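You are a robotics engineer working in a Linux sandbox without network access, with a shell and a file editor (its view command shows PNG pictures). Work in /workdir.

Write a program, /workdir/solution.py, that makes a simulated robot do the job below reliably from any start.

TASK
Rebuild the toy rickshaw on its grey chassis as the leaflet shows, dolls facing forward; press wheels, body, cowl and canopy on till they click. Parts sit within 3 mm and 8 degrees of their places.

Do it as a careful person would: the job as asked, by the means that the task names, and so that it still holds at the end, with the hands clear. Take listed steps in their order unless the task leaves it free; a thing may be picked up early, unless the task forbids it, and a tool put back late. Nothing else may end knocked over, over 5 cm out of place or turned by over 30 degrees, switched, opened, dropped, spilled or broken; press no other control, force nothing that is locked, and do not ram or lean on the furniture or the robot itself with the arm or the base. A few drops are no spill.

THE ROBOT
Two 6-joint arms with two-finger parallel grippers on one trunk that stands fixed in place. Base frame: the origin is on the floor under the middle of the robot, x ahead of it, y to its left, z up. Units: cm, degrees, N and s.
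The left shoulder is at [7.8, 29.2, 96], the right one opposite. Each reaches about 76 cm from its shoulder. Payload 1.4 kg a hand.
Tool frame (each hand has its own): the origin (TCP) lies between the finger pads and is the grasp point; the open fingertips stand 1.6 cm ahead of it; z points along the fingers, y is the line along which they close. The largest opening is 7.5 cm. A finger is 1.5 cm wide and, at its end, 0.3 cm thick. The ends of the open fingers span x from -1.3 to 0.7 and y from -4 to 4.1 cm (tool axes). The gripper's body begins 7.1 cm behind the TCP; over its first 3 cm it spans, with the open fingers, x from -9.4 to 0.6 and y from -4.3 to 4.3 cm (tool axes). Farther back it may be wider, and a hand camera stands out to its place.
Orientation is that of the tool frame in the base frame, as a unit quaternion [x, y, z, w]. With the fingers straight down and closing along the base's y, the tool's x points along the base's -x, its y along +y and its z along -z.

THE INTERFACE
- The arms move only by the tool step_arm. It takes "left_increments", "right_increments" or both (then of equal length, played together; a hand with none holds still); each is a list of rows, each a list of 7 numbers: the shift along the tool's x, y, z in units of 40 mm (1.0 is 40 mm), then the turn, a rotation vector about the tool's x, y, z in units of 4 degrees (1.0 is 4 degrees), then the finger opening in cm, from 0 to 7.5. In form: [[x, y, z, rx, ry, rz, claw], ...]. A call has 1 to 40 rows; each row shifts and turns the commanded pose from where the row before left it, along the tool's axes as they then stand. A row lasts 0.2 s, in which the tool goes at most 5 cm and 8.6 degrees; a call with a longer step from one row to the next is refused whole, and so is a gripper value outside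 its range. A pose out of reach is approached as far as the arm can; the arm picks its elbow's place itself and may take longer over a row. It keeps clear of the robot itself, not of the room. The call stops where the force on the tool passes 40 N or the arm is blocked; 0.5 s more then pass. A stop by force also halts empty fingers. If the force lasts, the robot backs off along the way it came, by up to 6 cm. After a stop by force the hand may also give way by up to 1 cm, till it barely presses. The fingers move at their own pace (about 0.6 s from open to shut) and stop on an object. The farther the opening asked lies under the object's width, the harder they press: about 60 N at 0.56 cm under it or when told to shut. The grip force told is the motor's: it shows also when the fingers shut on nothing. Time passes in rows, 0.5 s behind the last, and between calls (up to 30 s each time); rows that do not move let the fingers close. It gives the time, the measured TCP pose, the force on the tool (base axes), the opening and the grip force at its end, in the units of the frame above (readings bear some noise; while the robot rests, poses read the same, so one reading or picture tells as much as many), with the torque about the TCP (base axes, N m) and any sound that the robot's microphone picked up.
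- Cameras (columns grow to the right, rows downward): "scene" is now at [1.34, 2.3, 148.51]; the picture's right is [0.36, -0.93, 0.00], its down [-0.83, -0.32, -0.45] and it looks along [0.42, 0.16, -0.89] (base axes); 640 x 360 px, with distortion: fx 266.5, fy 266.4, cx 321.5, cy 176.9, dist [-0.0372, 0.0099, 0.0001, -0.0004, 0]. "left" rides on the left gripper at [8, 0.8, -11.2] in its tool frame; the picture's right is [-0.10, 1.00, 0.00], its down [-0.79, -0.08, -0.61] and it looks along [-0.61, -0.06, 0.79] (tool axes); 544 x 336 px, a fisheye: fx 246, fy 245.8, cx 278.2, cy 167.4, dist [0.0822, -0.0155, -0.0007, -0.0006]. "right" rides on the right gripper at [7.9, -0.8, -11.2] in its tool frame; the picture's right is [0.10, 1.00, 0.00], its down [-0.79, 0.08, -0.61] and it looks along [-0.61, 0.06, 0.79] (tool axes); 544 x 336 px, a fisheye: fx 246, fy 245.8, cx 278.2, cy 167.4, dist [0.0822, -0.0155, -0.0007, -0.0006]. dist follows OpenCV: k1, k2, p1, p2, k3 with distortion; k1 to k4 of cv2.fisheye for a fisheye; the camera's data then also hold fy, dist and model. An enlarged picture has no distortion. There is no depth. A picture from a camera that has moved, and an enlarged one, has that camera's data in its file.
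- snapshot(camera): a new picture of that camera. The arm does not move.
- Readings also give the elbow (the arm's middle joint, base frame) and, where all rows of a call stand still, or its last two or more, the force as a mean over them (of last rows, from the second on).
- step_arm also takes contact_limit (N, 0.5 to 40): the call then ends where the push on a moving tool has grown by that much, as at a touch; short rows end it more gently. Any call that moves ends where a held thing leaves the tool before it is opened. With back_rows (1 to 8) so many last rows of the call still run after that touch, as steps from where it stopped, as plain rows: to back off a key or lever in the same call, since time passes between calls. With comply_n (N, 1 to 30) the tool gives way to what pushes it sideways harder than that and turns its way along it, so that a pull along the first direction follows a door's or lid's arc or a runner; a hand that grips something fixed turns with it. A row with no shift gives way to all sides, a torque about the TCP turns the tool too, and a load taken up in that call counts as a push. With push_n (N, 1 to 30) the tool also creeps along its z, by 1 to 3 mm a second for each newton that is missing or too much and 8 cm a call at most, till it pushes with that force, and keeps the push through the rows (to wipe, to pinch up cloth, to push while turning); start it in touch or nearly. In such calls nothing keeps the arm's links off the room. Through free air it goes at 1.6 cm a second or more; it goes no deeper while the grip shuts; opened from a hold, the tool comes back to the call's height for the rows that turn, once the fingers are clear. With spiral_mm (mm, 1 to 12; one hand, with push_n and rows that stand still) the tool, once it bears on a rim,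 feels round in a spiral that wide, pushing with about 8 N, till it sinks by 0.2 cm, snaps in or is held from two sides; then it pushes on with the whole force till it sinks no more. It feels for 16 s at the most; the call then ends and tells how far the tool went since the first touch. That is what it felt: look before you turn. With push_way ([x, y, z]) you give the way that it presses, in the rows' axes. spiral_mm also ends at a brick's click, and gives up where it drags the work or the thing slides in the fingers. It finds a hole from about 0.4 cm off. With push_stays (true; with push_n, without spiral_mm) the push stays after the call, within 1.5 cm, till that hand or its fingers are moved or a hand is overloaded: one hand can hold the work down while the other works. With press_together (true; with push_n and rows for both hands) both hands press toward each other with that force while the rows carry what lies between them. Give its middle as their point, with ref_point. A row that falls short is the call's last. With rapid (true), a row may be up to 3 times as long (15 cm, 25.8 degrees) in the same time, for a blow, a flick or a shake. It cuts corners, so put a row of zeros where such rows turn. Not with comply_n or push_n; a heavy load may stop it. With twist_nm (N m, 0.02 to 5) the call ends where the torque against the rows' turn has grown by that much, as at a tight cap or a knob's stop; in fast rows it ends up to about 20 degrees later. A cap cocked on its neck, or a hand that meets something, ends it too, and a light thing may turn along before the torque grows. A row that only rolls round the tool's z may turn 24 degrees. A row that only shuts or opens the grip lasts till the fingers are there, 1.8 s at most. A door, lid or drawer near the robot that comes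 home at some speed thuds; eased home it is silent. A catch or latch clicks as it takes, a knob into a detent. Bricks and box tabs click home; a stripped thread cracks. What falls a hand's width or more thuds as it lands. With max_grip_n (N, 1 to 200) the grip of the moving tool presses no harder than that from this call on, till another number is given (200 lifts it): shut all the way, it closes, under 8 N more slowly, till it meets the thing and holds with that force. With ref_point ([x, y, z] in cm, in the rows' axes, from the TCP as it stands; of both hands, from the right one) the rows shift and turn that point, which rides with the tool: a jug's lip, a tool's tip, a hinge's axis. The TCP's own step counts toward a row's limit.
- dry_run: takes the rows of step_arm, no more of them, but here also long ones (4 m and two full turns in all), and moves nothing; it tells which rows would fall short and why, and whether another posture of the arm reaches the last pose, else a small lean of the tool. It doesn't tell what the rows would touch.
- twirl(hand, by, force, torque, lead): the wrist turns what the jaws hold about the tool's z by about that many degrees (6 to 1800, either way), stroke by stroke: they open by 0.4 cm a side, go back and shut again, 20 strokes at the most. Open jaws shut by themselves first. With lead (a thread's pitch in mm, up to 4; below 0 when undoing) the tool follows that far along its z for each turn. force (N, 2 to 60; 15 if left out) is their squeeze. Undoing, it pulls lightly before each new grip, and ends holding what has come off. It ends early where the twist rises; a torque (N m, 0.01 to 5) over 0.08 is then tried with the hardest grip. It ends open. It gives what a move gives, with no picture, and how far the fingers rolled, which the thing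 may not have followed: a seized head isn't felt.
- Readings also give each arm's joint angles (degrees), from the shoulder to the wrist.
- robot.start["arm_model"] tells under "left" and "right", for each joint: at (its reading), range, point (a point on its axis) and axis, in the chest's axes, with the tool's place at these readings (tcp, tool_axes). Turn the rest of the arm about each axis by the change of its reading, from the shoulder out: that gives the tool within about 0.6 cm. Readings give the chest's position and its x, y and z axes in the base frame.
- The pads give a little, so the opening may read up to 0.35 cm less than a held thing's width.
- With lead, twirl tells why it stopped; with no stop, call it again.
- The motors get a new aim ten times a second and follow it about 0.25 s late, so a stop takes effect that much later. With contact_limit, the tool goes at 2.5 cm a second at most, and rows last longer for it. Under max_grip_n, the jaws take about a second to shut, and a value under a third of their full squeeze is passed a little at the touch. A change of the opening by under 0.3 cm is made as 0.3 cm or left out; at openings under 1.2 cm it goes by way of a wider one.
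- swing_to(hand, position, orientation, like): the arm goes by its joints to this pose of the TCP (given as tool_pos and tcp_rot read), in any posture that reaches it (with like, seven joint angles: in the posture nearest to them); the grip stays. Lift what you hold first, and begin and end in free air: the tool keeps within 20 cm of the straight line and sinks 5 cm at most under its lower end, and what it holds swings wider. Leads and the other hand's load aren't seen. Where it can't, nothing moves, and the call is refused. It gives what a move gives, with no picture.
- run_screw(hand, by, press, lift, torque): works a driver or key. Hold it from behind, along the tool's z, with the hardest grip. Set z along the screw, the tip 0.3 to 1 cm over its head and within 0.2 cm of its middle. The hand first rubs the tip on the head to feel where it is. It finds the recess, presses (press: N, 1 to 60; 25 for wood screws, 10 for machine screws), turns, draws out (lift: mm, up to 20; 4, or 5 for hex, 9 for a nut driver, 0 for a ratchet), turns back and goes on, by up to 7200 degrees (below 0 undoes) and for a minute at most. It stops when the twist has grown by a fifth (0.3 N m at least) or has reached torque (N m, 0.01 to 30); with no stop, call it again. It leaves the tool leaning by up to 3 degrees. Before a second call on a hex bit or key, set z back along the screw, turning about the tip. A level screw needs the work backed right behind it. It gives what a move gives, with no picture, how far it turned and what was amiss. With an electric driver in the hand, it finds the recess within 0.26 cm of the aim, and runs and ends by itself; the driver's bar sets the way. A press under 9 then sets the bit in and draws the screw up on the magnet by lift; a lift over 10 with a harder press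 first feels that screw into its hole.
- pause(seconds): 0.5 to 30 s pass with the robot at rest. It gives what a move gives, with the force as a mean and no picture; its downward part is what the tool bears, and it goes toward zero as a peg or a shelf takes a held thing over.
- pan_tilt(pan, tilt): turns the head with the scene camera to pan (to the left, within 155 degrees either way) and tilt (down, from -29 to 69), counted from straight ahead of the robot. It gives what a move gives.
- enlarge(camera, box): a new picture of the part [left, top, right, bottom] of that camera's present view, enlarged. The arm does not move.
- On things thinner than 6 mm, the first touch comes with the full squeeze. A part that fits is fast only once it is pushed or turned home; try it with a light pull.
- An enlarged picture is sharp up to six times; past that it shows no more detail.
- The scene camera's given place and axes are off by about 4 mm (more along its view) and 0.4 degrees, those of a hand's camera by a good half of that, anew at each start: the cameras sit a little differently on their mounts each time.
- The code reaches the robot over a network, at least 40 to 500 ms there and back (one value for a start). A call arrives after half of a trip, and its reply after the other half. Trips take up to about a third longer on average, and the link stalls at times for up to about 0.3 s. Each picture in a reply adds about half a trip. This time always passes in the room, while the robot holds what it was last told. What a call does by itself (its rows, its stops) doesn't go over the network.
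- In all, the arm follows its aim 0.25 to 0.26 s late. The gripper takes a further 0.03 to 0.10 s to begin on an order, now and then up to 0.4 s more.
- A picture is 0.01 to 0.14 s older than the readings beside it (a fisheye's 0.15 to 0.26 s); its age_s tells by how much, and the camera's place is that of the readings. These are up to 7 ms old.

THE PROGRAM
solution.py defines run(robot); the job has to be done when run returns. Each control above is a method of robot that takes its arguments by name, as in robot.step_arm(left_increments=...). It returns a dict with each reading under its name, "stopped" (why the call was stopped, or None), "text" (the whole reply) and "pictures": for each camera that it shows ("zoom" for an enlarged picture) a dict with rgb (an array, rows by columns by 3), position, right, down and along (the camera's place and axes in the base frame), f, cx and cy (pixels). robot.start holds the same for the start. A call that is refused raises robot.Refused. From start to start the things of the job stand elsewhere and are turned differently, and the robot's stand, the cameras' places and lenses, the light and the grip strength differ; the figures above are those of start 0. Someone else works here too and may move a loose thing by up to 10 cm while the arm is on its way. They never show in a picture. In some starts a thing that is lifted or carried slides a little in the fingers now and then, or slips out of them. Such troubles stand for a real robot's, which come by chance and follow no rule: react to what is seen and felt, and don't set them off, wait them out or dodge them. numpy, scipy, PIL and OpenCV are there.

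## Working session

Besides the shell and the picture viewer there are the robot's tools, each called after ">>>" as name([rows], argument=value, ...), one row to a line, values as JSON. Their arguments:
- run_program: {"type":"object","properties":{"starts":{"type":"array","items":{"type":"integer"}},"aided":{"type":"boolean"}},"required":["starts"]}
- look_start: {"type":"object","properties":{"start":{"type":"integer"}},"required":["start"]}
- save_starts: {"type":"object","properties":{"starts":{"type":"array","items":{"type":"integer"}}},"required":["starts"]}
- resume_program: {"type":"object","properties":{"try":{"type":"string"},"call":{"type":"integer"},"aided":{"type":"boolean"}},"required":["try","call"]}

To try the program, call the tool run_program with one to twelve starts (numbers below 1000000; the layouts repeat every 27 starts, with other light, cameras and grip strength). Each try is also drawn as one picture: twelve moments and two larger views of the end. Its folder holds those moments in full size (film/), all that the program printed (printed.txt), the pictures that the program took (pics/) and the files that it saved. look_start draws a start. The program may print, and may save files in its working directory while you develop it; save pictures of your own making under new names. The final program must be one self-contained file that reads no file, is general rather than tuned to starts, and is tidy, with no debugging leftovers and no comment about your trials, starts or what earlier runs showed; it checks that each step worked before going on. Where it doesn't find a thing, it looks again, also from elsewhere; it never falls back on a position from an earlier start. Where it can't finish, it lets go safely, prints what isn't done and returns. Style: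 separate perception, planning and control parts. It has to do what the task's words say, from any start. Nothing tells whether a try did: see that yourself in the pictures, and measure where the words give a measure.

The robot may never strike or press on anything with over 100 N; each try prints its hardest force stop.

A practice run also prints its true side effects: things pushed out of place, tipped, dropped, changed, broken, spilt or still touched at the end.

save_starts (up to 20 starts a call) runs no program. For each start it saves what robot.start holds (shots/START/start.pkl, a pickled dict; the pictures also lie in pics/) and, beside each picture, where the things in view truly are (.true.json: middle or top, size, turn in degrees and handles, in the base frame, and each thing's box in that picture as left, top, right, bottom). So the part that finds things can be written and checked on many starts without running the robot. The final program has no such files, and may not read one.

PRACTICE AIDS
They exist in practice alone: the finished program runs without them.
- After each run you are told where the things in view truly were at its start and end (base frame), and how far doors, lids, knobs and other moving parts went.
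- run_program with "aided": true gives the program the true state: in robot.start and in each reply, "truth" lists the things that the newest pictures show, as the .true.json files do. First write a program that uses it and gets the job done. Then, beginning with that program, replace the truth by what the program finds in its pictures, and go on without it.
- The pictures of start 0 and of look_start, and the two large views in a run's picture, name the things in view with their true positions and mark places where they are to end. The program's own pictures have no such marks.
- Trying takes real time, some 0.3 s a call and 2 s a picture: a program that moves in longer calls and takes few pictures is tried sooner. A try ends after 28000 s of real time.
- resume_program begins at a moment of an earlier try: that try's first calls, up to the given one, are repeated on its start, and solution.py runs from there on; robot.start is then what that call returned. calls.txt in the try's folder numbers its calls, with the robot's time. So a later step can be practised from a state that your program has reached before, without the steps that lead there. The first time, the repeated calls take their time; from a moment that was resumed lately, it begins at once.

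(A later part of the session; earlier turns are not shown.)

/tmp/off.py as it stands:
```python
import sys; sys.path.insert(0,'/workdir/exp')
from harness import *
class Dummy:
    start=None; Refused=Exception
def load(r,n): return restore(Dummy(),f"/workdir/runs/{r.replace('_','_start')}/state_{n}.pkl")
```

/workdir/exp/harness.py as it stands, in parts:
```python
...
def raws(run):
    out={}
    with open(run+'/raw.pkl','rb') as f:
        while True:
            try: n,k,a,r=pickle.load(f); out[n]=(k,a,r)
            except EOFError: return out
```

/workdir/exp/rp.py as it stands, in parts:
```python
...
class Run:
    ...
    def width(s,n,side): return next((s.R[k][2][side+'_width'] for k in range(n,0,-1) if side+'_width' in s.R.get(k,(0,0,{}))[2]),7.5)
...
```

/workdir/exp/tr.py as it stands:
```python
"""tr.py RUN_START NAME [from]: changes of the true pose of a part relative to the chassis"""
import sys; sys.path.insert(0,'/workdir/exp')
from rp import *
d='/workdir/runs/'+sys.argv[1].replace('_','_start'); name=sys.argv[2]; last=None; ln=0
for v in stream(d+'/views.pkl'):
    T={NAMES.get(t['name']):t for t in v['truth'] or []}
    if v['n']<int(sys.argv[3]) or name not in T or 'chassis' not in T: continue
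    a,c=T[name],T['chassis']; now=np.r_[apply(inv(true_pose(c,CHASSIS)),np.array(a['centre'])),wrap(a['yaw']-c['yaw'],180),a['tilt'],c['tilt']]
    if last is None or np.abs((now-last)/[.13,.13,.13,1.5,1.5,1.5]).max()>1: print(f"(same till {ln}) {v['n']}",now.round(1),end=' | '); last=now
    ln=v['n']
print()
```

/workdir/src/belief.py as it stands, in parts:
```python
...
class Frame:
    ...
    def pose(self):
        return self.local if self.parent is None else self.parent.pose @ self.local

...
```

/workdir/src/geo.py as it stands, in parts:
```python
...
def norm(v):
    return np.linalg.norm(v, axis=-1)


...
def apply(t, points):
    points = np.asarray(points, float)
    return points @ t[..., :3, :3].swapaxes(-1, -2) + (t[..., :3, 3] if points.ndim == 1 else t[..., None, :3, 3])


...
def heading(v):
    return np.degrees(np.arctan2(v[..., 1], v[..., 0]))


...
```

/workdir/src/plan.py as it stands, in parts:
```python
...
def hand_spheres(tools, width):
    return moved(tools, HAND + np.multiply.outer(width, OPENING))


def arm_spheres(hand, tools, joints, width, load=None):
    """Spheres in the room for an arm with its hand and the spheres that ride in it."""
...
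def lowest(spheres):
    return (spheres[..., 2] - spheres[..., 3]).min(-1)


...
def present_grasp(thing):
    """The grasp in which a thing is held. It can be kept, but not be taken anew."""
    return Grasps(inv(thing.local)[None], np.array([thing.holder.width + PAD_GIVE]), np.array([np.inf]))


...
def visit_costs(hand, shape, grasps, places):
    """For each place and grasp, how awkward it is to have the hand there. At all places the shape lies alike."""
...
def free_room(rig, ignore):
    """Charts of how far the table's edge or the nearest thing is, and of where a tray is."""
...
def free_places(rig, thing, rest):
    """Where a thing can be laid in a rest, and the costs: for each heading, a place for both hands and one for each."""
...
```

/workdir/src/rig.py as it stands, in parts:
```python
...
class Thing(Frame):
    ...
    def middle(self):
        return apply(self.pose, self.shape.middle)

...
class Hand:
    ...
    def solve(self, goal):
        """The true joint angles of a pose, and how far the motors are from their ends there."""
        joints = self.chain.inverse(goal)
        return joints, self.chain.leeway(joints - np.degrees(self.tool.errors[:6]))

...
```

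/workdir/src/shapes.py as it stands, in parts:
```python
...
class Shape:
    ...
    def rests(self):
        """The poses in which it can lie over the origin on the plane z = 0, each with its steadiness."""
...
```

```bash
cd /workdir; cat > /tmp/o1.py <<'E'
exec(open('/tmp/off.py').read())
job=load('037_1',664); rig=job.rig; th=job.parts['canopy']; h=th.holder; g=present_grasp(th); print(g)
for rest,st in th.shape.rests:
    P,c=free_places(rig,th,rest); T=P@g.pose[0]
    print(round(st),rest[2,:3],len(P),'low',(lowest(hand_spheres(T,g.width[0]+1))-rig.level).round(1)[:3],'sup',apply(P[0],th.shape.corners)[:,2].min()-rig.level,'lee',h.solve(T)[1].max().round(),np.isfinite(visit_costs(h,th.shape,g,P)).sum())
E
python /tmp/o1.py; sed -n '/^class Shape/,$p' src/shapes.py
```

```text
Grasps(pose=array([[[ 0.99, -0.03,  0.16,  2.82],
        [-0.03, -1.  ,  0.01,  0.  ],
        [ 0.16, -0.01, -0.99,  5.17],
        [ 0.  ,  0.  ,  0.  ,  1.  ]]]), width=array([5.31]), cost=array([inf]))
32 [0. 0. 1.] 34 low [3.6 3.6 3.6] sup 0.0 lee -3.0 0
15 [ 0.    0.38 -0.92] 36 low [-18.6 -18.6 -18.6] sup 0.0 lee -19.0 0
15 [ 0.   -0.38 -0.92] 36 low [-18.6 -18.6 -18.6] sup 0.0 lee -18.0 0
9 [0. 1. 0.] 34 low [-3.3 -3.3 -3.3] sup 0.0 lee 19.0 0
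9 [ 0. -1.  0.] 34 low [-3.5 -3.5 -3.5] sup 0.0 lee 19.0 0
7 [ 0.  0. -1.] 34 low [-19.8 -19.8 -19.8] sup 0.0 lee -32.0 0
3 [-1.    0.   -0.08] 32 low [-7.3 -7.3 -7.3] sup 0.0 lee 25.0 0
class Shape:
    """Solids made ready for sight tests (face planes) and for fitting (points along the edges).
    `alike` tells in how many ways it can be turned about z with no change to be seen (0: in any way);
    `pinches` are (middle, axis, width, cost) of the places where two fingers can hold it;
    a pale thing is known by its thin `lines`, and by its `prints`: for some colours, the points that have it."""

    def __init__(self, solids, pinches=(), alike=1, round_=False, spacing=0.2, lines=None, prints=()):
        self.solids, self.pinches, self.alike, self.round = solids, pinches, alike, round_
        self.lines, self.prints = lines, prints
        self.hulls = [ConvexHull(solid.points) for solid in solids]
        planes, starts, rows = [], [], []
        for index, (solid, hull) in enumerate(zip(solids, self.hulls)):
            faces = hull.equations
            if solid.radius > 0.05:
                bevels = (faces[:, None] + faces[hull.neighbors]).reshape(-1, 4)
                faces = np.vstack([faces, bevels / norm(bevels[:, :3])[:, None]])
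            faces = faces[np.unique(faces.round(4), axis=0, return_index=True)[1]]
            starts.append(sum(map(len, planes)))
            planes.append(faces - [0, 0, 0, solid.radius])
            if solid.trust > 0:
                rows += [(*row, index) for row in self._edge_points(hull, spacing)]
        self.planes, self.starts = np.vstack(planes).astype(np.float32), np.array(starts)
        rows = np.array(rows).reshape(-1, 14)
        self.point, self.tangent, self.face_a, self.face_b = (rows[:, i:i + 3] for i in (0, 3, 6, 9))
        self.length, self.owner = rows[:, 12], rows[:, 13].astype(int)
        self.radius = np.array([s.radius for s in solids])[self.owner]
        self.trust = np.array([s.trust for s in solids])[self.owner]
        self.sharp = (np.sum(self.face_a * self.face_b, 1) < 0.65) & (self.radius < 0.04)
        self.colours = np.array([COLOURS[s.colour] for s in solids], float)
        self.unseen = np.array([s.colour == "floor" for s in solids])
        for out, along in ((self.face_a, self.face_b), (self.face_b, self.face_a)):
            beyond = self._heights(self.point + 0.06 * out - 0.03 * along)
            same = np.all(self.colours[:, None] == self.colours[self.owner], 2)
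            self.sharp &= ~np.any((beyond < 0) & same, 0)
        corners = np.vstack([s.points + s.radius * way for s in solids for way in (*np.eye(3), *-np.eye(3))])
        self.corners = corners[ConvexHull(corners).vertices]
        self.low, self.high = corners.min(0), corners.max(0)
        self.middle, self.reach = (self.low + self.high) / 2, norm(self.high - self.low) / 2

    @staticmethod
    def _edge_points(hull, spacing):
        for face, neighbours in enumerate(hull.neighbors):
            for corner, other in enumerate(neighbours):
                a, b = hull.equations[face, :3], hull.equations[other, :3]
                if other < face or a @ b > 0.9999:
                    continue
                start, end = hull.points[np.delete(hull.simplices[face], corner)]
                length = norm(end - start)
                count = max(1, int(round(length / spacing)))
                for s in (np.arange(count) + 0.5) / count:
                    yield (*(start + s * (end - start)), *((end - start) / length), *a, *b, length / count)

    def joined(self, other, t):
        return Shape([*self.solids, *(solid.moved(t) for solid in other.solids)], self.pinches)

    def nearest_alike(self, t, other):
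        """Of the poses in which the shape looks as it does in `t`, the one that is nearest to another."""
        poses = t @ turn("z", np.arange(0, 360, 360 / (self.alike or 360)))
        return poses[angle_between(poses, other).argmin()]

    def turn_between(self, t, other):
        """By how many degrees two poses differ, but for turns that change little to be seen."""
        return angle_to(t[:3, 2], other[:3, 2]) if self.round else angle_between(self.nearest_alike(t, other), other)

    def cast(self, origin, rays):
        """Distance along each unit ray to the first solid that it meets (inf if none), and that solid."""
        depth, solid = np.full(len(rays), np.inf), np.zeros(len(rays), int)
        to_middle = self.middle - origin
        along = rays @ to_middle
        near = np.flatnonzero(to_middle @ to_middle - along ** 2 < self.reach ** 2)
        if len(near):
            height = (self.planes[:, :3] @ origin + self.planes[:, 3]).astype(np.float32)[:, None]
            slope = self.planes[:, :3] @ rays[near].T.astype(np.float32)
            slope[slope == 0] = 1e-9
            crossing = -height / slope
            enter = np.maximum.reduceat(np.where(slope < 0, crossing, 0), self.starts)
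            leave = np.minimum.reduceat(np.where(slope > 0, crossing, np.inf), self.starts)
            enter[(enter >= leave) | (enter <= 0) | self.unseen[:, None]] = np.inf
            solid[near] = enter.argmin(0)
            depth[near] = enter.min(0)
        return depth, solid

    def _heights(self, points):
        return np.maximum.reduceat(self.planes[:, :3] @ points.T.astype(np.float32) + self.planes[:, 3:], self.starts)

    def gap(self, t, spheres, most=2.0):
        """For each set of spheres (x, y, z, radius), at least how far it is from the shape at pose `t`."""
        points, radii = (spheres[..., :3] - t[:3, 3]) @ t[:3, :3], spheres[..., 3]
        gaps = norm(np.maximum(np.abs(points - self.middle) - (self.high - self.middle), 0)) - radii
        near = gaps < most
        if near.any():
            exact = self._heights(points[near]).min(0) - radii[near]
            gaps[near] = np.where(gaps[near] > -radii[near], np.maximum(gaps[near], exact), exact)
        return np.minimum(gaps.min(-1), most)

    def skin(self):
        """Some points of the surface, as spheres."""
        points = np.vstack([self.point[::1 + len(self.point) // 110], self.corners[::1 + len(self.corners) // 40]])
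        return np.column_stack([points, np.zeros(len(points))])

    def main_colours(self):
        """The colours that cover much of it, the chief one first."""
        colours, kinds = np.unique(self.colours, axis=0, return_inverse=True)
        areas = np.bincount(kinds.ravel(), [hull.area for hull in self.hulls])
        return np.array([colours[n] for n in np.argsort(-areas) if areas[n] > 0.2 * areas.max() and colours[n].min() < 150])

    def balance(self):
        """The centre of its weight."""
        return np.average([s.points.mean(0) for s in self.solids], 0, [hull.volume for hull in self.hulls])

    def steadiness(self, down):
        """By how many degrees it can be tipped, lying with this direction down, before it falls."""
        points = (self.corners - self.balance) @ frame_along(down, (0.1, 1, 0.2))
        height = points[:, 2].max()
        feet = points[points[:, 2] > height - 0.04, :2]
        return np.degrees(np.arctan2(-ConvexHull(feet, qhull_options="QJ").equations[:, 2].max(), height)) if len(feet) > 2 else 0.0

    def rests(self):
        """The poses in which it can lie over the origin on the plane z = 0, each with its steadiness."""
        downs = [-UP, UP, (1, 0, 0), (-1, 0, 0)] if self.round else [-UP, *ConvexHull(self.corners).equations[:, :3]]
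        found = []
        for steadiness, down in sorted(((self.steadiness(down), down) for down in map(unit, downs)), key=lambda e: -e[0]):
            lying = self.round and down[2] == 0
            if (steadiness > 2.5 or lying) and all(angle_to(down, -t[2, :3]) > 12 for t, _ in found):
                t = pose(axes=frame_along(-down, (0, 1, 0) if abs(down[1]) < 0.8 else UP).T)
                found.append((shift(*-apply(t, self.middle)[:2], (self.corners @ down).max()) @ t, max(steadiness, 8 * lying)))
        return found
```

```bash
cd /workdir; cat > /tmp/o1.py <<'E'
exec(open('/tmp/off.py').read())
import cv2
job=load('037_1',664); rig=job.rig; th=job.parts['canopy']; h=th.holder; g=present_grasp(th)
rest=th.shape.rests[0][0]
P,c=free_places(rig,th,rest); T=P@g.pose[0]; q,l=h.solve(T)
for i in range(0,len(P),4): print(P[i,:2,3],round(heading(P[i,:3,0])),q[i].round(),l[i].round())
room,tray=free_room(rig,th.members)
im=np.dstack([np.clip(128+room*15,0,255),np.clip(128+rig.ground*15,0,255),tray*255]).astype(np.uint8)[::-1,::-1]
cv2.imwrite('/tmp/a.png',cv2.resize(im,None,fx=5,fy=5,interpolation=0))
print([(t.name,t.middle.round()) for t in rig.things if t.found and t.parent is rig.table])
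E
python /tmp/o1.py
```

```text
[39.   20.01] 80 [ 55.  82.  16.  73.  86. 157.] -43.0
[40.99 16.  ] 160 [49. 83. 16. 85. 81. 70.] -3.0
[41.   20.01] 120 [ 51.  83.  16.  78.  81. 113.] -3.0
[53.01 38.  ] 0 [  58.   84.   16.   75.   98. -121.] -3.0
[52.99 38.  ] -160 [54. 85. 16. 88. 85. 35.] -5.0
[53.99 35.01] 140 [51. 84. 16. 80. 81. 92.] -3.0
[54.   35.99] -120 [54. 85. 16. 89. 91. -4.] -7.0
[55.01  8.  ] 20 [  39.   83.   16.   72.   93. -159.] -38.0
[57.   27.01] 60 [ 48.  84.  16.  71.  88. 169.] -55.0
[('chassis', array([42.,  2., 77.])), ('suitcase', array([ 45., -32.,  75.])), ('leaflet', array([ 81., -22.,  87.])), ('tray', array([56., 32., 75.])), ('tray', array([ 52., -26.,  75.])), ('block', array([ 47., -29.,  75.]))]
```

View /tmp/a.png

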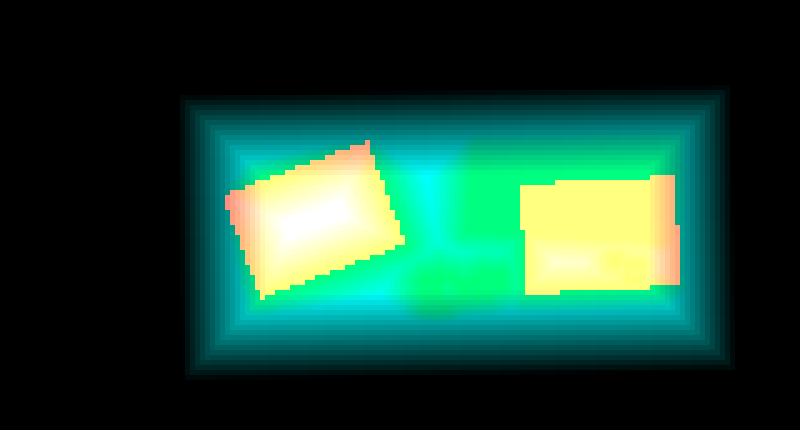

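```bash
cd /workdir; grep -E "BRINKS" runs/037_start*/log.txt; cat >> /tmp/o1.py <<'E'
print(P[:,:3,3].round()[::2].tolist()); print([(t.name,t.local[:3,3].round(1),t.pose[:3,2].round(2),round(heading(t.pose[:3,0]))) for t in rig.things if t.shape.lines is not None],rig.level)
E
python /tmp/o1.py | tail -2
```

```text
runs/037_start0/log.txt:  BRINKS 20.3/-1.0 20.3/-1.0
runs/037_start1/log.txt:  BRINKS 31.7/0.5 31.7/1.0
runs/037_start2/log.txt:  BRINKS 24.1/1.0 24.5/1.5
runs/037_start3/log.txt:  BRINKS 35.0/0.0 35.1/-1.0
runs/037_start4/log.txt:  BRINKS 20.6/0.5 20.5/0.0
runs/037_start6/log.txt:  BRINKS 20.5/1.5 20.2/-0.5
[[39.0, 20.0, 74.0], [40.0, 21.0, 74.0], [41.0, 16.0, 74.0], [41.0, 18.0, 74.0], [41.0, 20.0, 74.0], [53.0, 34.0, 74.0], [53.0, 38.0, 74.0], [53.0, 38.0, 74.0], [53.0, 38.0, 74.0], [54.0, 7.0, 74.0], [54.0, 35.0, 74.0], [54.0, 36.0, 74.0], [54.0, 36.0, 74.0], [55.0, 7.0, 74.0], [55.0, 8.0, 74.0], [55.0, 33.0, 74.0], [57.0, 27.0, 74.0]]
[('leaflet', array([ 71.4, -21.2,   0. ]), array([0., 0., 1.]), -4), ('tray', array([55.5, 31.7, -0. ]), array([-0.,  0.,  1.]), -69), ('tray', array([ 52.5, -25.6,   0. ]), array([-0., -0.,  1.]), 93)] 73.89060468465824
```

```bash
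cd /workdir; F='grep -vE "trace|^       [0-9]|LOOK|lost|view|COMPARE"'; grep -vE "trace|^       [0-9]|LOOK|lost|view |COMPARE|see [0-9]+ . (chassis|canopy|suitcase|driver|passenger|block|seat|bench)" runs/037_start6/log.txt | awk '/CHECKPOINT mount_the_handlebar/{f=1} f' | sed -E 's/ +/ /g' | cut -c1-130 | head -44; python exp/tr.py 037_6 handlebar 500 | cut -c1-500
```

```text
CHECKPOINT mount_the_handlebar call 514 clock 712.3 cpu 158
 take 514 handlebar right w 0.98 at [0.05 0. 0.85] z [0.89 0. 0.45] x [ 0.45 0. -0.89] 
 see 516 r handlebar ag 0.61 0.60 0.62 ext 8 sur 1.3 [-0.15 0.26 0.11 -0.05 -0.02 0.22]
 see 518 r handlebar ag 0.58 0.57 0.65 ext 7 sur 0.8 [-0.05 0.01 0.01 0.03 0. -0.07]
 grip 522 right 0 -> 0.67 51.6 [-1.9 0.2 3.1]
 see 524 r handlebar ag 0.41 0.93 0.93 ext 9 sur 0.4 [ 0.36 0.02 -0.53 1.61 2.31 0.81]
 put 524 handlebar right w 0.73 at [-0.38 0.01 1.44] z [0.87 0. 0.49] x [ 0.49 -0.03 -0.87] [27.08 -5.46 74.48]
 see 527 r handlebar ag 0.90 ext 10 sur 0.4 [-0.01 -0. -0.02 0.11 0.31 0.16]
 grip 532 right 1.71 -> 1.73 0.1 [ 0.1 -0.9 -0.4]
 see 534 r handlebar ag 0.96 ext 12 sur 0.7 [-0.02 0.01 0.03 0.12 0.02 1.22]
 take 534 handlebar left w 3.4 at [-0.01 0. 1.12] z [ 0.89 0. -0.45] x [0.45 0. 0.89] 
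 see 537 l handlebar hidden ag 0.00 ext 0 sur 0.0 [-0. 0. -0. -0. -0. -0.]
PRINT 537 Trying to mount the handlebar: the handlebar is not where it was
CHECKPOINT mount_the_handlebar call 537 clock 755.9 cpu 163
 proof 544 handlebar UNSURE 62/72 61/53 61/25 61/24 61/39 ext 5.2 TRUE
 proof 545 handlebar no 51/66 46/91 46/35 44/47 40/35 40/19 ext 4.2 [25. 2. 76.]
 proof 546 handlebar no 43/39 43/78 38/30 38/54 ext 4.0 [ 32. -31. 76.]
 FOUND 546 handlebar [27.01 -5.29 74.59] z [-0.17 0.98 0.01]
 proof 550 handlebar OK 60/90 59/48 59/58 59/31 58/35 ext 4.9 TRUE
 see 550 r handlebar ag 0.93 ext 11 sur 1.2 [-0.17 0.05 0.19 -0.04 0.3 0.96]
 take 550 handlebar left w 3.4 at [-0.01 0. 1.12] z [ 0.89 0. -0.45] x [0.45 0. 0.89] 
 see 553 l handlebar hidden ag 0.00 ext 0 sur 0.0 [-0. 0. -0. 0. 0. 0.]
PRINT 553 Trying to mount the handlebar: the handlebar is not where it was
CHECKPOINT mount_the_handlebar call 553 clock 791.3 cpu 177
 proof 559 canopy UNSURE 53/73 53/59 51/53 50/34 49/29 47/28 45/30 ext 6.3 TRUE
 proof 561 handlebar no 57/38 57/32 51/28 50/11 ext 5.1 [19. 3. 75.]
 proof 562 handlebar no 55/39 55/44 47/27 ext 5.0 [ 19. -10. 75.]
 proof 563 handlebar UNSURE 55/72 55/63 55/29 55/25 52/26 ext 5.4 TRUE
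 FOUND 563 handlebar [27.05 -5.22 74.58] z [-0.17 0.99 -0.01]
 proof 571 block UNSURE 67/74 64/76 64/66 63/79 61/77 60/76 ext 4.0 [ 38. -21. 75.]
 proof 575 handlebar OK 55/89 55/57 52/48 52/24 52/24 ext 4.9 TRUE
 see 575 r handlebar ag 0.86 ext 11 sur 1.2 [ 0.22 0.04 -0.15 0.14 -0.61 -0.41]
 take 575 handlebar left w 3.4 at [0.01 0. 1.12] z [-0.89 0. -0.45] x [-0.45 0. 0.89] 
 see 578 l handlebar hidden ag 0.00 ext 0 sur 0.0 [ 0. 0. 0. 0. -0. -0.]
PRINT 578 Trying to mount the handlebar: the handlebar is not where it was
CHECKPOINT mount_the_handlebar call 578 clock 841.2 cpu 198
 proof 584 chassis UNSURE 45/77 34/12 33/17 ext 11.9 TRUE
 proof 587 block UNSURE 66/56 63/67 63/80 61/78 60/66 58/66 ext 4.2 [ 38. -20. 75.]
 proof 588 handlebar UNSURE 63/77 63/64 62/47 62/25 60/24 ext 5.1 TRUE
 proof 589 handlebar no 50/47 50/35 49/35 49/28 ext 5.0 [20. -9. 75.]
 proof 590 handlebar no 47/42 45/35 44/25 41/29 ext 5.3 [ 20. -21. 76.]
 FOUND 590 handlebar [26.97 -5.38 74.71] z [-0.18 0.98 0. ]
 proof 594 handlebar OK 57/91 57/59 54/35 54/28 54/25 54/40 ext 5.0 TRUE
 see 594 r handlebar ag 0.93 ext 12 sur 1.0 [ 0.12 0.02 0.09 -0.2 0.12 1.06]
(same till 0) 513 [ -9.5 -38.3  -0.5  30.   90.    0. ] | (same till 518) 524 [ -9.6 -38.4   1.6  40.   91.    0. ] | (same till 524) 527 [ -6.   -3.4   1.9 -44.   91.    0. ] | (same till 527) 534 [ -6.2  -3.3  -0.5 -52.   90.    0. ] | 
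```

```bash
cd /workdir; grep -vE "trace|^       [0-9]|LOOK|lost|view |COMPARE|see [0-9]+ . (chassis|canopy|suitcase|driver|passenger|block|seat|bench)|proof" runs/037_start4/log.txt | awk '/CHECKPOINT mount_the_handlebar/{f=1} /CHECKPOINT mount_the_driver/{f=0} f' | sed -E 's/ +/ /g; s/out of reach, approached as far as the arm can//' | cut -c1-140 | head -70
```

```text
CHECKPOINT mount_the_handlebar call 575 clock 778.0 cpu 137
 take 575 handlebar left w 3.4 at [-0.33 0. 1.17] z [-0.71 0. -0.71] x [ 0.71 0. -0.71] 
 see 578 l handlebar ag 1.00 ext 12 sur 1.8 [ 0.1 -0.06 0.35 0.44 0.15 0.18]
 see 580 l handlebar ag 0.99 ext 12 sur 1.5 [ 0.08 0.11 0.07 0.2 0.01 -0.06]
 grip 586 left 0 -> 3.3 57.3 [ 0.4 -0.9 0.8]
 see 588 l handlebar ag 0.98 ext 10 sur 2.9 [-0.11 0. 0.29 0.26 0.87 0.16]
 see 593 l handlebar ag 1.00 ext 10 sur 0.3 [ 0.03 -0. 0.01 -0.05 -0.52 -0.01]
 see 594 r handlebar ag 0.90 ext 4 sur 0.6 [ 0.06 -0.02 0.02 0.03 -0.17 0.05]
 SHORT 595 : row 2 (row 2: the arm would meet the other arm; short by 0.7 cm and 0.0 degrees)
 BLOCKED 596 left [-0.67 -0.1 -0.65 0.04 -0.05 -0.31] [-0.9 1.1 -1.2]
 see 598 l handlebar ag 0.98 ext 10 sur 0.2 [ 0.01 0. 0. -0.01 -0.25 -0.02]
 see 599 r handlebar ag 0.92 ext 4 sur 0.1 [-0. 0. 0. -0. 0.03 -0. ]
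 SHORT 600 : row 1 (row 1: the arm would meet the other arm; short by 0.7 cm and 1.0 degrees)
 BLOCKED 601 left [-0.5 -0.01 -0.42 0.21 0.26 -0.31] [-0.4 0.2 0.8]
 see 603 l handlebar ag 0.98 ext 10 sur 0.1 [ 0.01 -0. -0. -0.02 -0.18 -0.01]
 see 604 r handlebar ag 0.94 ext 4 sur 0.5 [-0.03 0. -0. 0. 0.22 -0.02]
 SHORT 605 : row 1 (row 1: the arm would meet the other arm; short by 0.6 cm and 0.0 degrees)
 BLOCKED 606 left [-0.49 -0.01 -0.41 0.09 0.19 -0.22] [0.1 0.1 0.7]
 see 608 l handlebar ag 1.00 ext 10 sur 0.1 [ 0.01 -0. 0. -0.02 -0.18 0. ]
 see 609 r handlebar ag 0.95 ext 4 sur 0.2 [-0.01 0. -0. -0.01 0.06 -0.01]
 SHORT 610 : row 1 (row 1: the arm would meet the other arm; short by 0.7 cm and 0.0 degrees)
 SHORT 611 : row 1 (row 1: the arm would meet the other arm; short by 0.5 cm and 1.0 degrees)
 BLOCKED 611 left [-0.5 -0. -0.4 0.1 0.32 -0.2 ] [-0.1 -0.1 1. ]
 see 613 l handlebar ag 1.00 ext 10 sur 0.1 [ 0.01 -0. 0. -0.02 -0.16 0. ]
 see 614 r handlebar ag 0.95 ext 4 sur 0.2 [-0.01 0. -0.01 -0.01 0.11 -0.01]
 SHORT 615 : row 1 (row 1: the arm would meet the other arm; short by 0.7 cm and 1.0 degrees)
 BLOCKED 616 left [-0.49 0.01 -0.39 0.12 0.36 -0.19] [-0.2 0.2 0. ]
 see 618 l handlebar ag 1.00 ext 10 sur 0.1 [ 0.01 -0. 0. -0.01 -0.14 0.01]
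 see 619 r handlebar ag 0.95 ext 4 sur 0.2 [-0.01 0. 0. 0. 0.19 -0.01]
 SHORT 620 : row 1 (row 1: the arm would meet the other arm; short by 0.7 cm and 0.0 degrees)
 SHORT 621 : row 1 (row 1: the arm would meet the other arm; short by 0.4 cm and 1.0 degrees)
 BLOCKED 621 left [-0.49 0.01 -0.39 0.12 0.32 -0.16] [ 0.8 0. -0.3]
 SHORT 622 : row 1 (row 1: the arm would meet the other arm; short by 0.3 cm and 0.0 degrees)
 see 623 l handlebar ag 1.00 ext 10 sur 0.1 [ 0.01 -0. -0. -0.01 -0.18 -0. ]
 see 624 r handlebar ag 0.93 ext 4 sur 0.2 [-0.01 0. -0. -0. 0.14 -0.01]
 SHORT 625 : row 1 (row 1: the arm would meet the other arm; short by 0.7 cm and 0.0 degrees)
 BLOCKED 626 left [-0.5 0.02 -0.38 0.08 0.34 -0.16] [ 0.1 -0.3 0. ]
 see 628 l handlebar ag 1.00 ext 10 sur 0.1 [ 0.01 -0. 0. -0.01 -0.15 0. ]
 see 629 r handlebar ag 0.95 ext 4 sur 0.1 [-0. -0. 0. 0. 0.18 -0. ]
 SHORT 630 : row 1 (row 1: the arm would meet the other arm; short by 0.6 cm and 0.0 degrees)
 SHORT 631 : row 1 (row 1: the arm would meet the other arm; short by 0.3 cm and 0.0 degrees)
 BLOCKED 631 left [-0.49 0.02 -0.37 0.06 0.32 -0.16] [-0.2 -1.4 -0.1]
PRINT 632 Trying to mount the handlebar: the handlebar does not go home
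CHECKPOINT mount_the_handlebar call 632 clock 840.5 cpu 141
 see 637 l handlebar ag 1.00 ext 10 sur 0.1 [ 0. -0. -0. -0.02 -0.1 0.01]
 see 638 r handlebar ag 0.90 ext 4 sur 0.5 [ 0. -0. -0.01 0. 0.07 0. ]
 SHORT 639 : row 1 (row 1: the arm would meet the other arm; short by 0.5 cm and 0.0 degrees)
 SHORT 640 : row 1 (row 1: the arm would meet the other arm; short by 0.3 cm and 0.0 degrees)
 BLOCKED 640 left [-0.72 -0.03 -0.9 0.22 -0.2 0.09] [-0.4 -1.4 0.3]
 SHORT 641 : row 1 (row 1: the arm would meet the other arm; short by 0.7 cm and 0.0 degrees)
 see 642 l handlebar ag 1.00 ext 10 sur 0.1 [ 0. -0. 0. -0.03 -0.08 0.01]
 see 643 r handlebar ag 0.91 ext 4 sur 0.3 [ 0.01 -0. 0.01 0. 0.16 -0. ]
 SHORT 644 : row 1 (row 1: the arm would meet the other arm; short by 0.6 cm and 0.0 degrees)
 BLOCKED 645 left [-0.72 0. -0.91 0.28 -0.25 0.14] [-0.2 -0.4 0.3]
 SHORT 646 : row 1 (row 1: the arm would meet the other arm; short by 0.6 cm and 1.0 degrees)
 see 647 l handlebar ag 1.00 ext 10 sur 0.1 [ 0. -0. -0. -0.02 -0.11 0. ]
 see 648 r handlebar ag 0.91 ext 4 sur 0.1 [-0. -0. -0. 0. 0.19 -0.01]
 SHORT 649 : row 1 (row 1: the arm would meet the other arm; short by 0.6 cm and 0.0 degrees)
 BLOCKED 650 left [-0.71 0.01 -0.9 0.29 -0.33 0.13] [-0.1 0.3 0.6]
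 SHORT 651 : row 1 (row 1: the arm would meet the other arm; short by 0.7 cm and 1.0 degrees)
 see 652 l handlebar ag 1.00 ext 10 sur 0.1 [ 0. -0. -0. -0.01 -0.11 0.01]
 see 653 r handlebar ag 0.91 ext 4 sur 0.1 [-0. -0. -0. 0. 0.15 -0.01]
 SHORT 654 : row 1 (row 1: the arm would meet the other arm; short by 0.6 cm and 0.0 degrees)
 BLOCKED 655 left [-0.7 0.03 -0.9 0.27 -0.38 0.13] [0.6 0.8 1. ]
 SHORT 656 : row 1 (row 1: the arm would meet the other arm; short by 0.6 cm and 1.0 degrees)
 see 657 l handlebar ag 1.00 ext 10 sur 0.1 [ 0. -0. 0. -0.01 -0.12 0. ]
 see 658 r handlebar ag 0.92 ext 4 sur 0.1 [-0. 0. -0. 0. 0.12 -0.01]
 SHORT 659 : row 1 (row 1: the arm would meet the other arm; short by 0.5 cm and 0.0 degrees)
 BLOCKED 660 left [-0.71 0.03 -0.89 0.17 -0.44 0.16] [ 0. -0.1 1.2]
 SHORT 661 : row 1 (row 1: the arm would meet the other arm; short by 0.7 cm and 1.0 degrees)
```

```bash
cd /workdir; grep -h SHORT runs/037_start*/log.txt | sed -E 's/ +/ /g; s/out of reach, approached as far as the arm can//' | cut -c1-170 | awk 'NR%3==1' | head -24
```

```text
 SHORT 633 : row 5 (row 5: the arm would meet the other arm; short by 0.4 cm and 1.0 degrees)
 SHORT 823 : row 1 (row 1: the arm would meet the other arm; short by 3.6 cm and 6.0 degrees)
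 SHORT 826 : row 1 (row 1: the arm would meet the other arm; short by 3.4 cm and 1.0 degrees)
 SHORT 829 : row 1 (row 1: the arm would meet the other arm; short by 2.8 cm and 1.0 degrees)
 SHORT 600 : row 1 (row 1: the arm would meet the other arm; short by 0.7 cm and 1.0 degrees)
 SHORT 611 : row 1 (row 1: the arm would meet the other arm; short by 0.5 cm and 1.0 degrees)
 SHORT 621 : row 1 (row 1: the arm would meet the other arm; short by 0.4 cm and 1.0 degrees)
 SHORT 630 : row 1 (row 1: the arm would meet the other arm; short by 0.6 cm and 0.0 degrees)
 SHORT 640 : row 1 (row 1: the arm would meet the other arm; short by 0.3 cm and 0.0 degrees)
 SHORT 646 : row 1 (row 1: the arm would meet the other arm; short by 0.6 cm and 1.0 degrees)
 SHORT 654 : row 1 (row 1: the arm would meet the other arm; short by 0.6 cm and 0.0 degrees)
 SHORT 661 : row 1 (row 1: the arm would meet the other arm; short by 0.7 cm and 1.0 degrees)
 SHORT 669 : row 1 (row 1: the arm would meet the other arm; short by 0.6 cm and 0.0 degrees)
 SHORT 676 : row 1 (row 1: the arm would meet the other arm; short by 0.7 cm and 1.0 degrees)
```

```bash
cd /workdir; cat > /tmp/mm.py <<'E'
exec(open('/tmp/off.py').read())
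import glob
from scipy.spatial.distance import cdist
job=load('037_1',0); H=job.rig.hands
rows=[]
for d in sorted(glob.glob('/workdir/runs/0[23]*_start*')):
    if not os.path.exists(d+'/raw.pkl'): continue
    st=sorted(glob.glob(d+'/state_*.pkl'))
    for n,(k,a,r) in raws(d).items():
        if 'left_tool_pos' not in r or k!='step_arm': continue
        P=[pose(r[s+'_tool_pos'],Rotation.from_quat(r[s+'_tcp_rot']).as_matrix()) for s in('left','right')]
        short='meet the other arm' in r['text']
        if norm((P[0]-P[1])[:3,3])<45 or short: rows.append((d[-11:],n,short,P,[r['left_width'],r['right_width']],[np.array(r[s+'_joint angles'])[JOINTS] for s in('left','right')]))
pickle.dump(rows,open('/tmp/mm.pkl','wb'))
kind=np.array([0]*(len(HAND)-27)+[1]*20+[2]*4+[3,4,5]+[6]*4+[7]*4); names='finger body bracket cam motor1 motor2 upper fore'.split()
out=[]
for d,n,short,P,w,q in rows:
    A,B=(arm_spheres(h,p,j,x) for h,p,j,x in zip(H,P,q,w)); G=cdist(A[:,:3],B[:,:3])-A[:,3:]-B[:,3]
    M=np.array([[G[kind==i][:,kind==j].min() for j in range(8)] for i in range(8)]); out.append(np.minimum(M,M.T))
out=np.array(out); S=np.array([r[2] for r in rows]); print(len(rows),S.sum()); print(names); print(out[~S].min(0).round(1))
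last=None
for r,M in zip(rows,out):
    if r[2] and (last is None or np.abs(M-last).max()>1.5):
        last=M; o=np.argsort(np.where(np.triu(np.ones((8,8)))>0,M,99),None)[:5]; print(r[0],r[1],np.round(r[4],1),*[f'{names[i//8]}-{names[i%8]} {M.flat[i]:.1f}' for i in o])
E
python /tmp/mm.py
```

```text
5527 50
['finger', 'body', 'bracket', 'cam', 'motor1', 'motor2', 'upper', 'fore']
[[-0.6  0.3  2.3  0.6  2.2  1.1  9.9  4.2]
 [ 0.3  0.6  2.2  0.4  2.8  1.   7.4  2.4]
 [ 2.3  2.2  7.7  4.8  5.8  5.8  7.   6.8]
 [ 0.6  0.4  4.8  3.6  4.2  3.9  4.5  5.2]
 [ 2.2  2.8  5.8  4.2  6.7  4.9 10.1  4.2]
 [ 1.1  1.   5.8  3.9  4.9  5.9  5.9  3.3]
 [ 9.9  7.4  7.   4.5 10.1  5.9 15.9  6. ]
 [ 4.2  2.4  6.8  5.2  4.2  3.3  6.   2. ]]
026_start11 182 [4.4 7.4] finger-body 3.3 body-motor2 4.3 body-fore 4.8 finger-finger 4.9 finger-motor2 5.1
026_start11 183 [4.4 7.4] finger-body 2.1 finger-finger 2.9 body-motor2 3.9 finger-motor2 5.3 body-fore 5.5
031_start13 789 [6.5 5. ] finger-body 4.3 finger-motor2 5.9 body-motor2 6.1 body-fore 6.4 finger-finger 6.7
031_start13 791 [6.5 5. ] finger-motor2 5.3 finger-body 5.8 finger-motor1 6.0 finger-fore 7.2 body-fore 7.9
031_start13 834 [6.5 2.9] finger-body 5.1 finger-motor2 5.7 body-motor2 5.9 finger-finger 6.9 body-fore 7.3
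035_start16 129 [0. 0.] body-motor2 3.5 motor2-fore 3.6 body-motor1 5.5 motor1-fore 5.7 body-fore 5.8
/037_start1 633 [2.8 0. ] motor2-fore 3.1 fore-fore 4.6 motor2-motor2 5.3 body-motor2 5.6 motor1-fore 6.1
/037_start3 821 [2.5 6.7] finger-motor2 4.6 finger-motor1 5.0 finger-body 5.6 finger-fore 6.0 body-fore 6.9
/037_start3 827 [2.5 6.7] finger-body 3.2 finger-motor1 4.4 finger-motor2 5.2 finger-finger 5.6 finger-fore 6.6
/037_start3 834 [2.5 0. ] fore-fore -1.5 motor2-fore 2.8 cam-upper 4.1 cam-fore 4.4 motor1-fore 5.6
/037_start4 595 [3.3 5.7] finger-cam 3.8 finger-body 3.8 body-cam 4.4 body-motor2 4.5 finger-motor2 4.6
/037_start4 713 [4.4 0. ] body-motor2 3.9 finger-body 4.1 finger-motor2 4.6 body-cam 5.1 finger-finger 5.3
```

```bash
cd /workdir; wc -l src/*.py exp/harness.py; cat /tmp/sub.py; cat /tmp/off.py
```

```text
   170 src/belief.py
    66 src/eyes.py
   117 src/geo.py
   229 src/job.py
    75 src/kin.py
   139 src/parts.py
   481 src/plan.py
   231 src/rig.py
   272 src/scout.py
   183 src/shapes.py
   248 src/spot.py
   367 src/steps.py
   287 src/vision.py
   188 exp/harness.py
  3053 total
def sub(f,*pairs):
    s=open(f).read()
    for a,b in pairs:
        assert s.count(a)==1,(f,a,s.count(a)); s=s.replace(a,b)
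    open(f,'w').write(s)
def between(f,a,b,new):
    s=open(f).read(); i=s.index(a); j=s.index(b,i) if b else len(s); open(f,'w').write(s[:i]+new+s[j:])
import sys; sys.path.insert(0,'/workdir/exp')
from harness import *
class Dummy:
    start=None; Refused=Exception
def load(r,n): return restore(Dummy(),f"/workdir/runs/{r.replace('_','_start')}/state_{n}.pkl")
```

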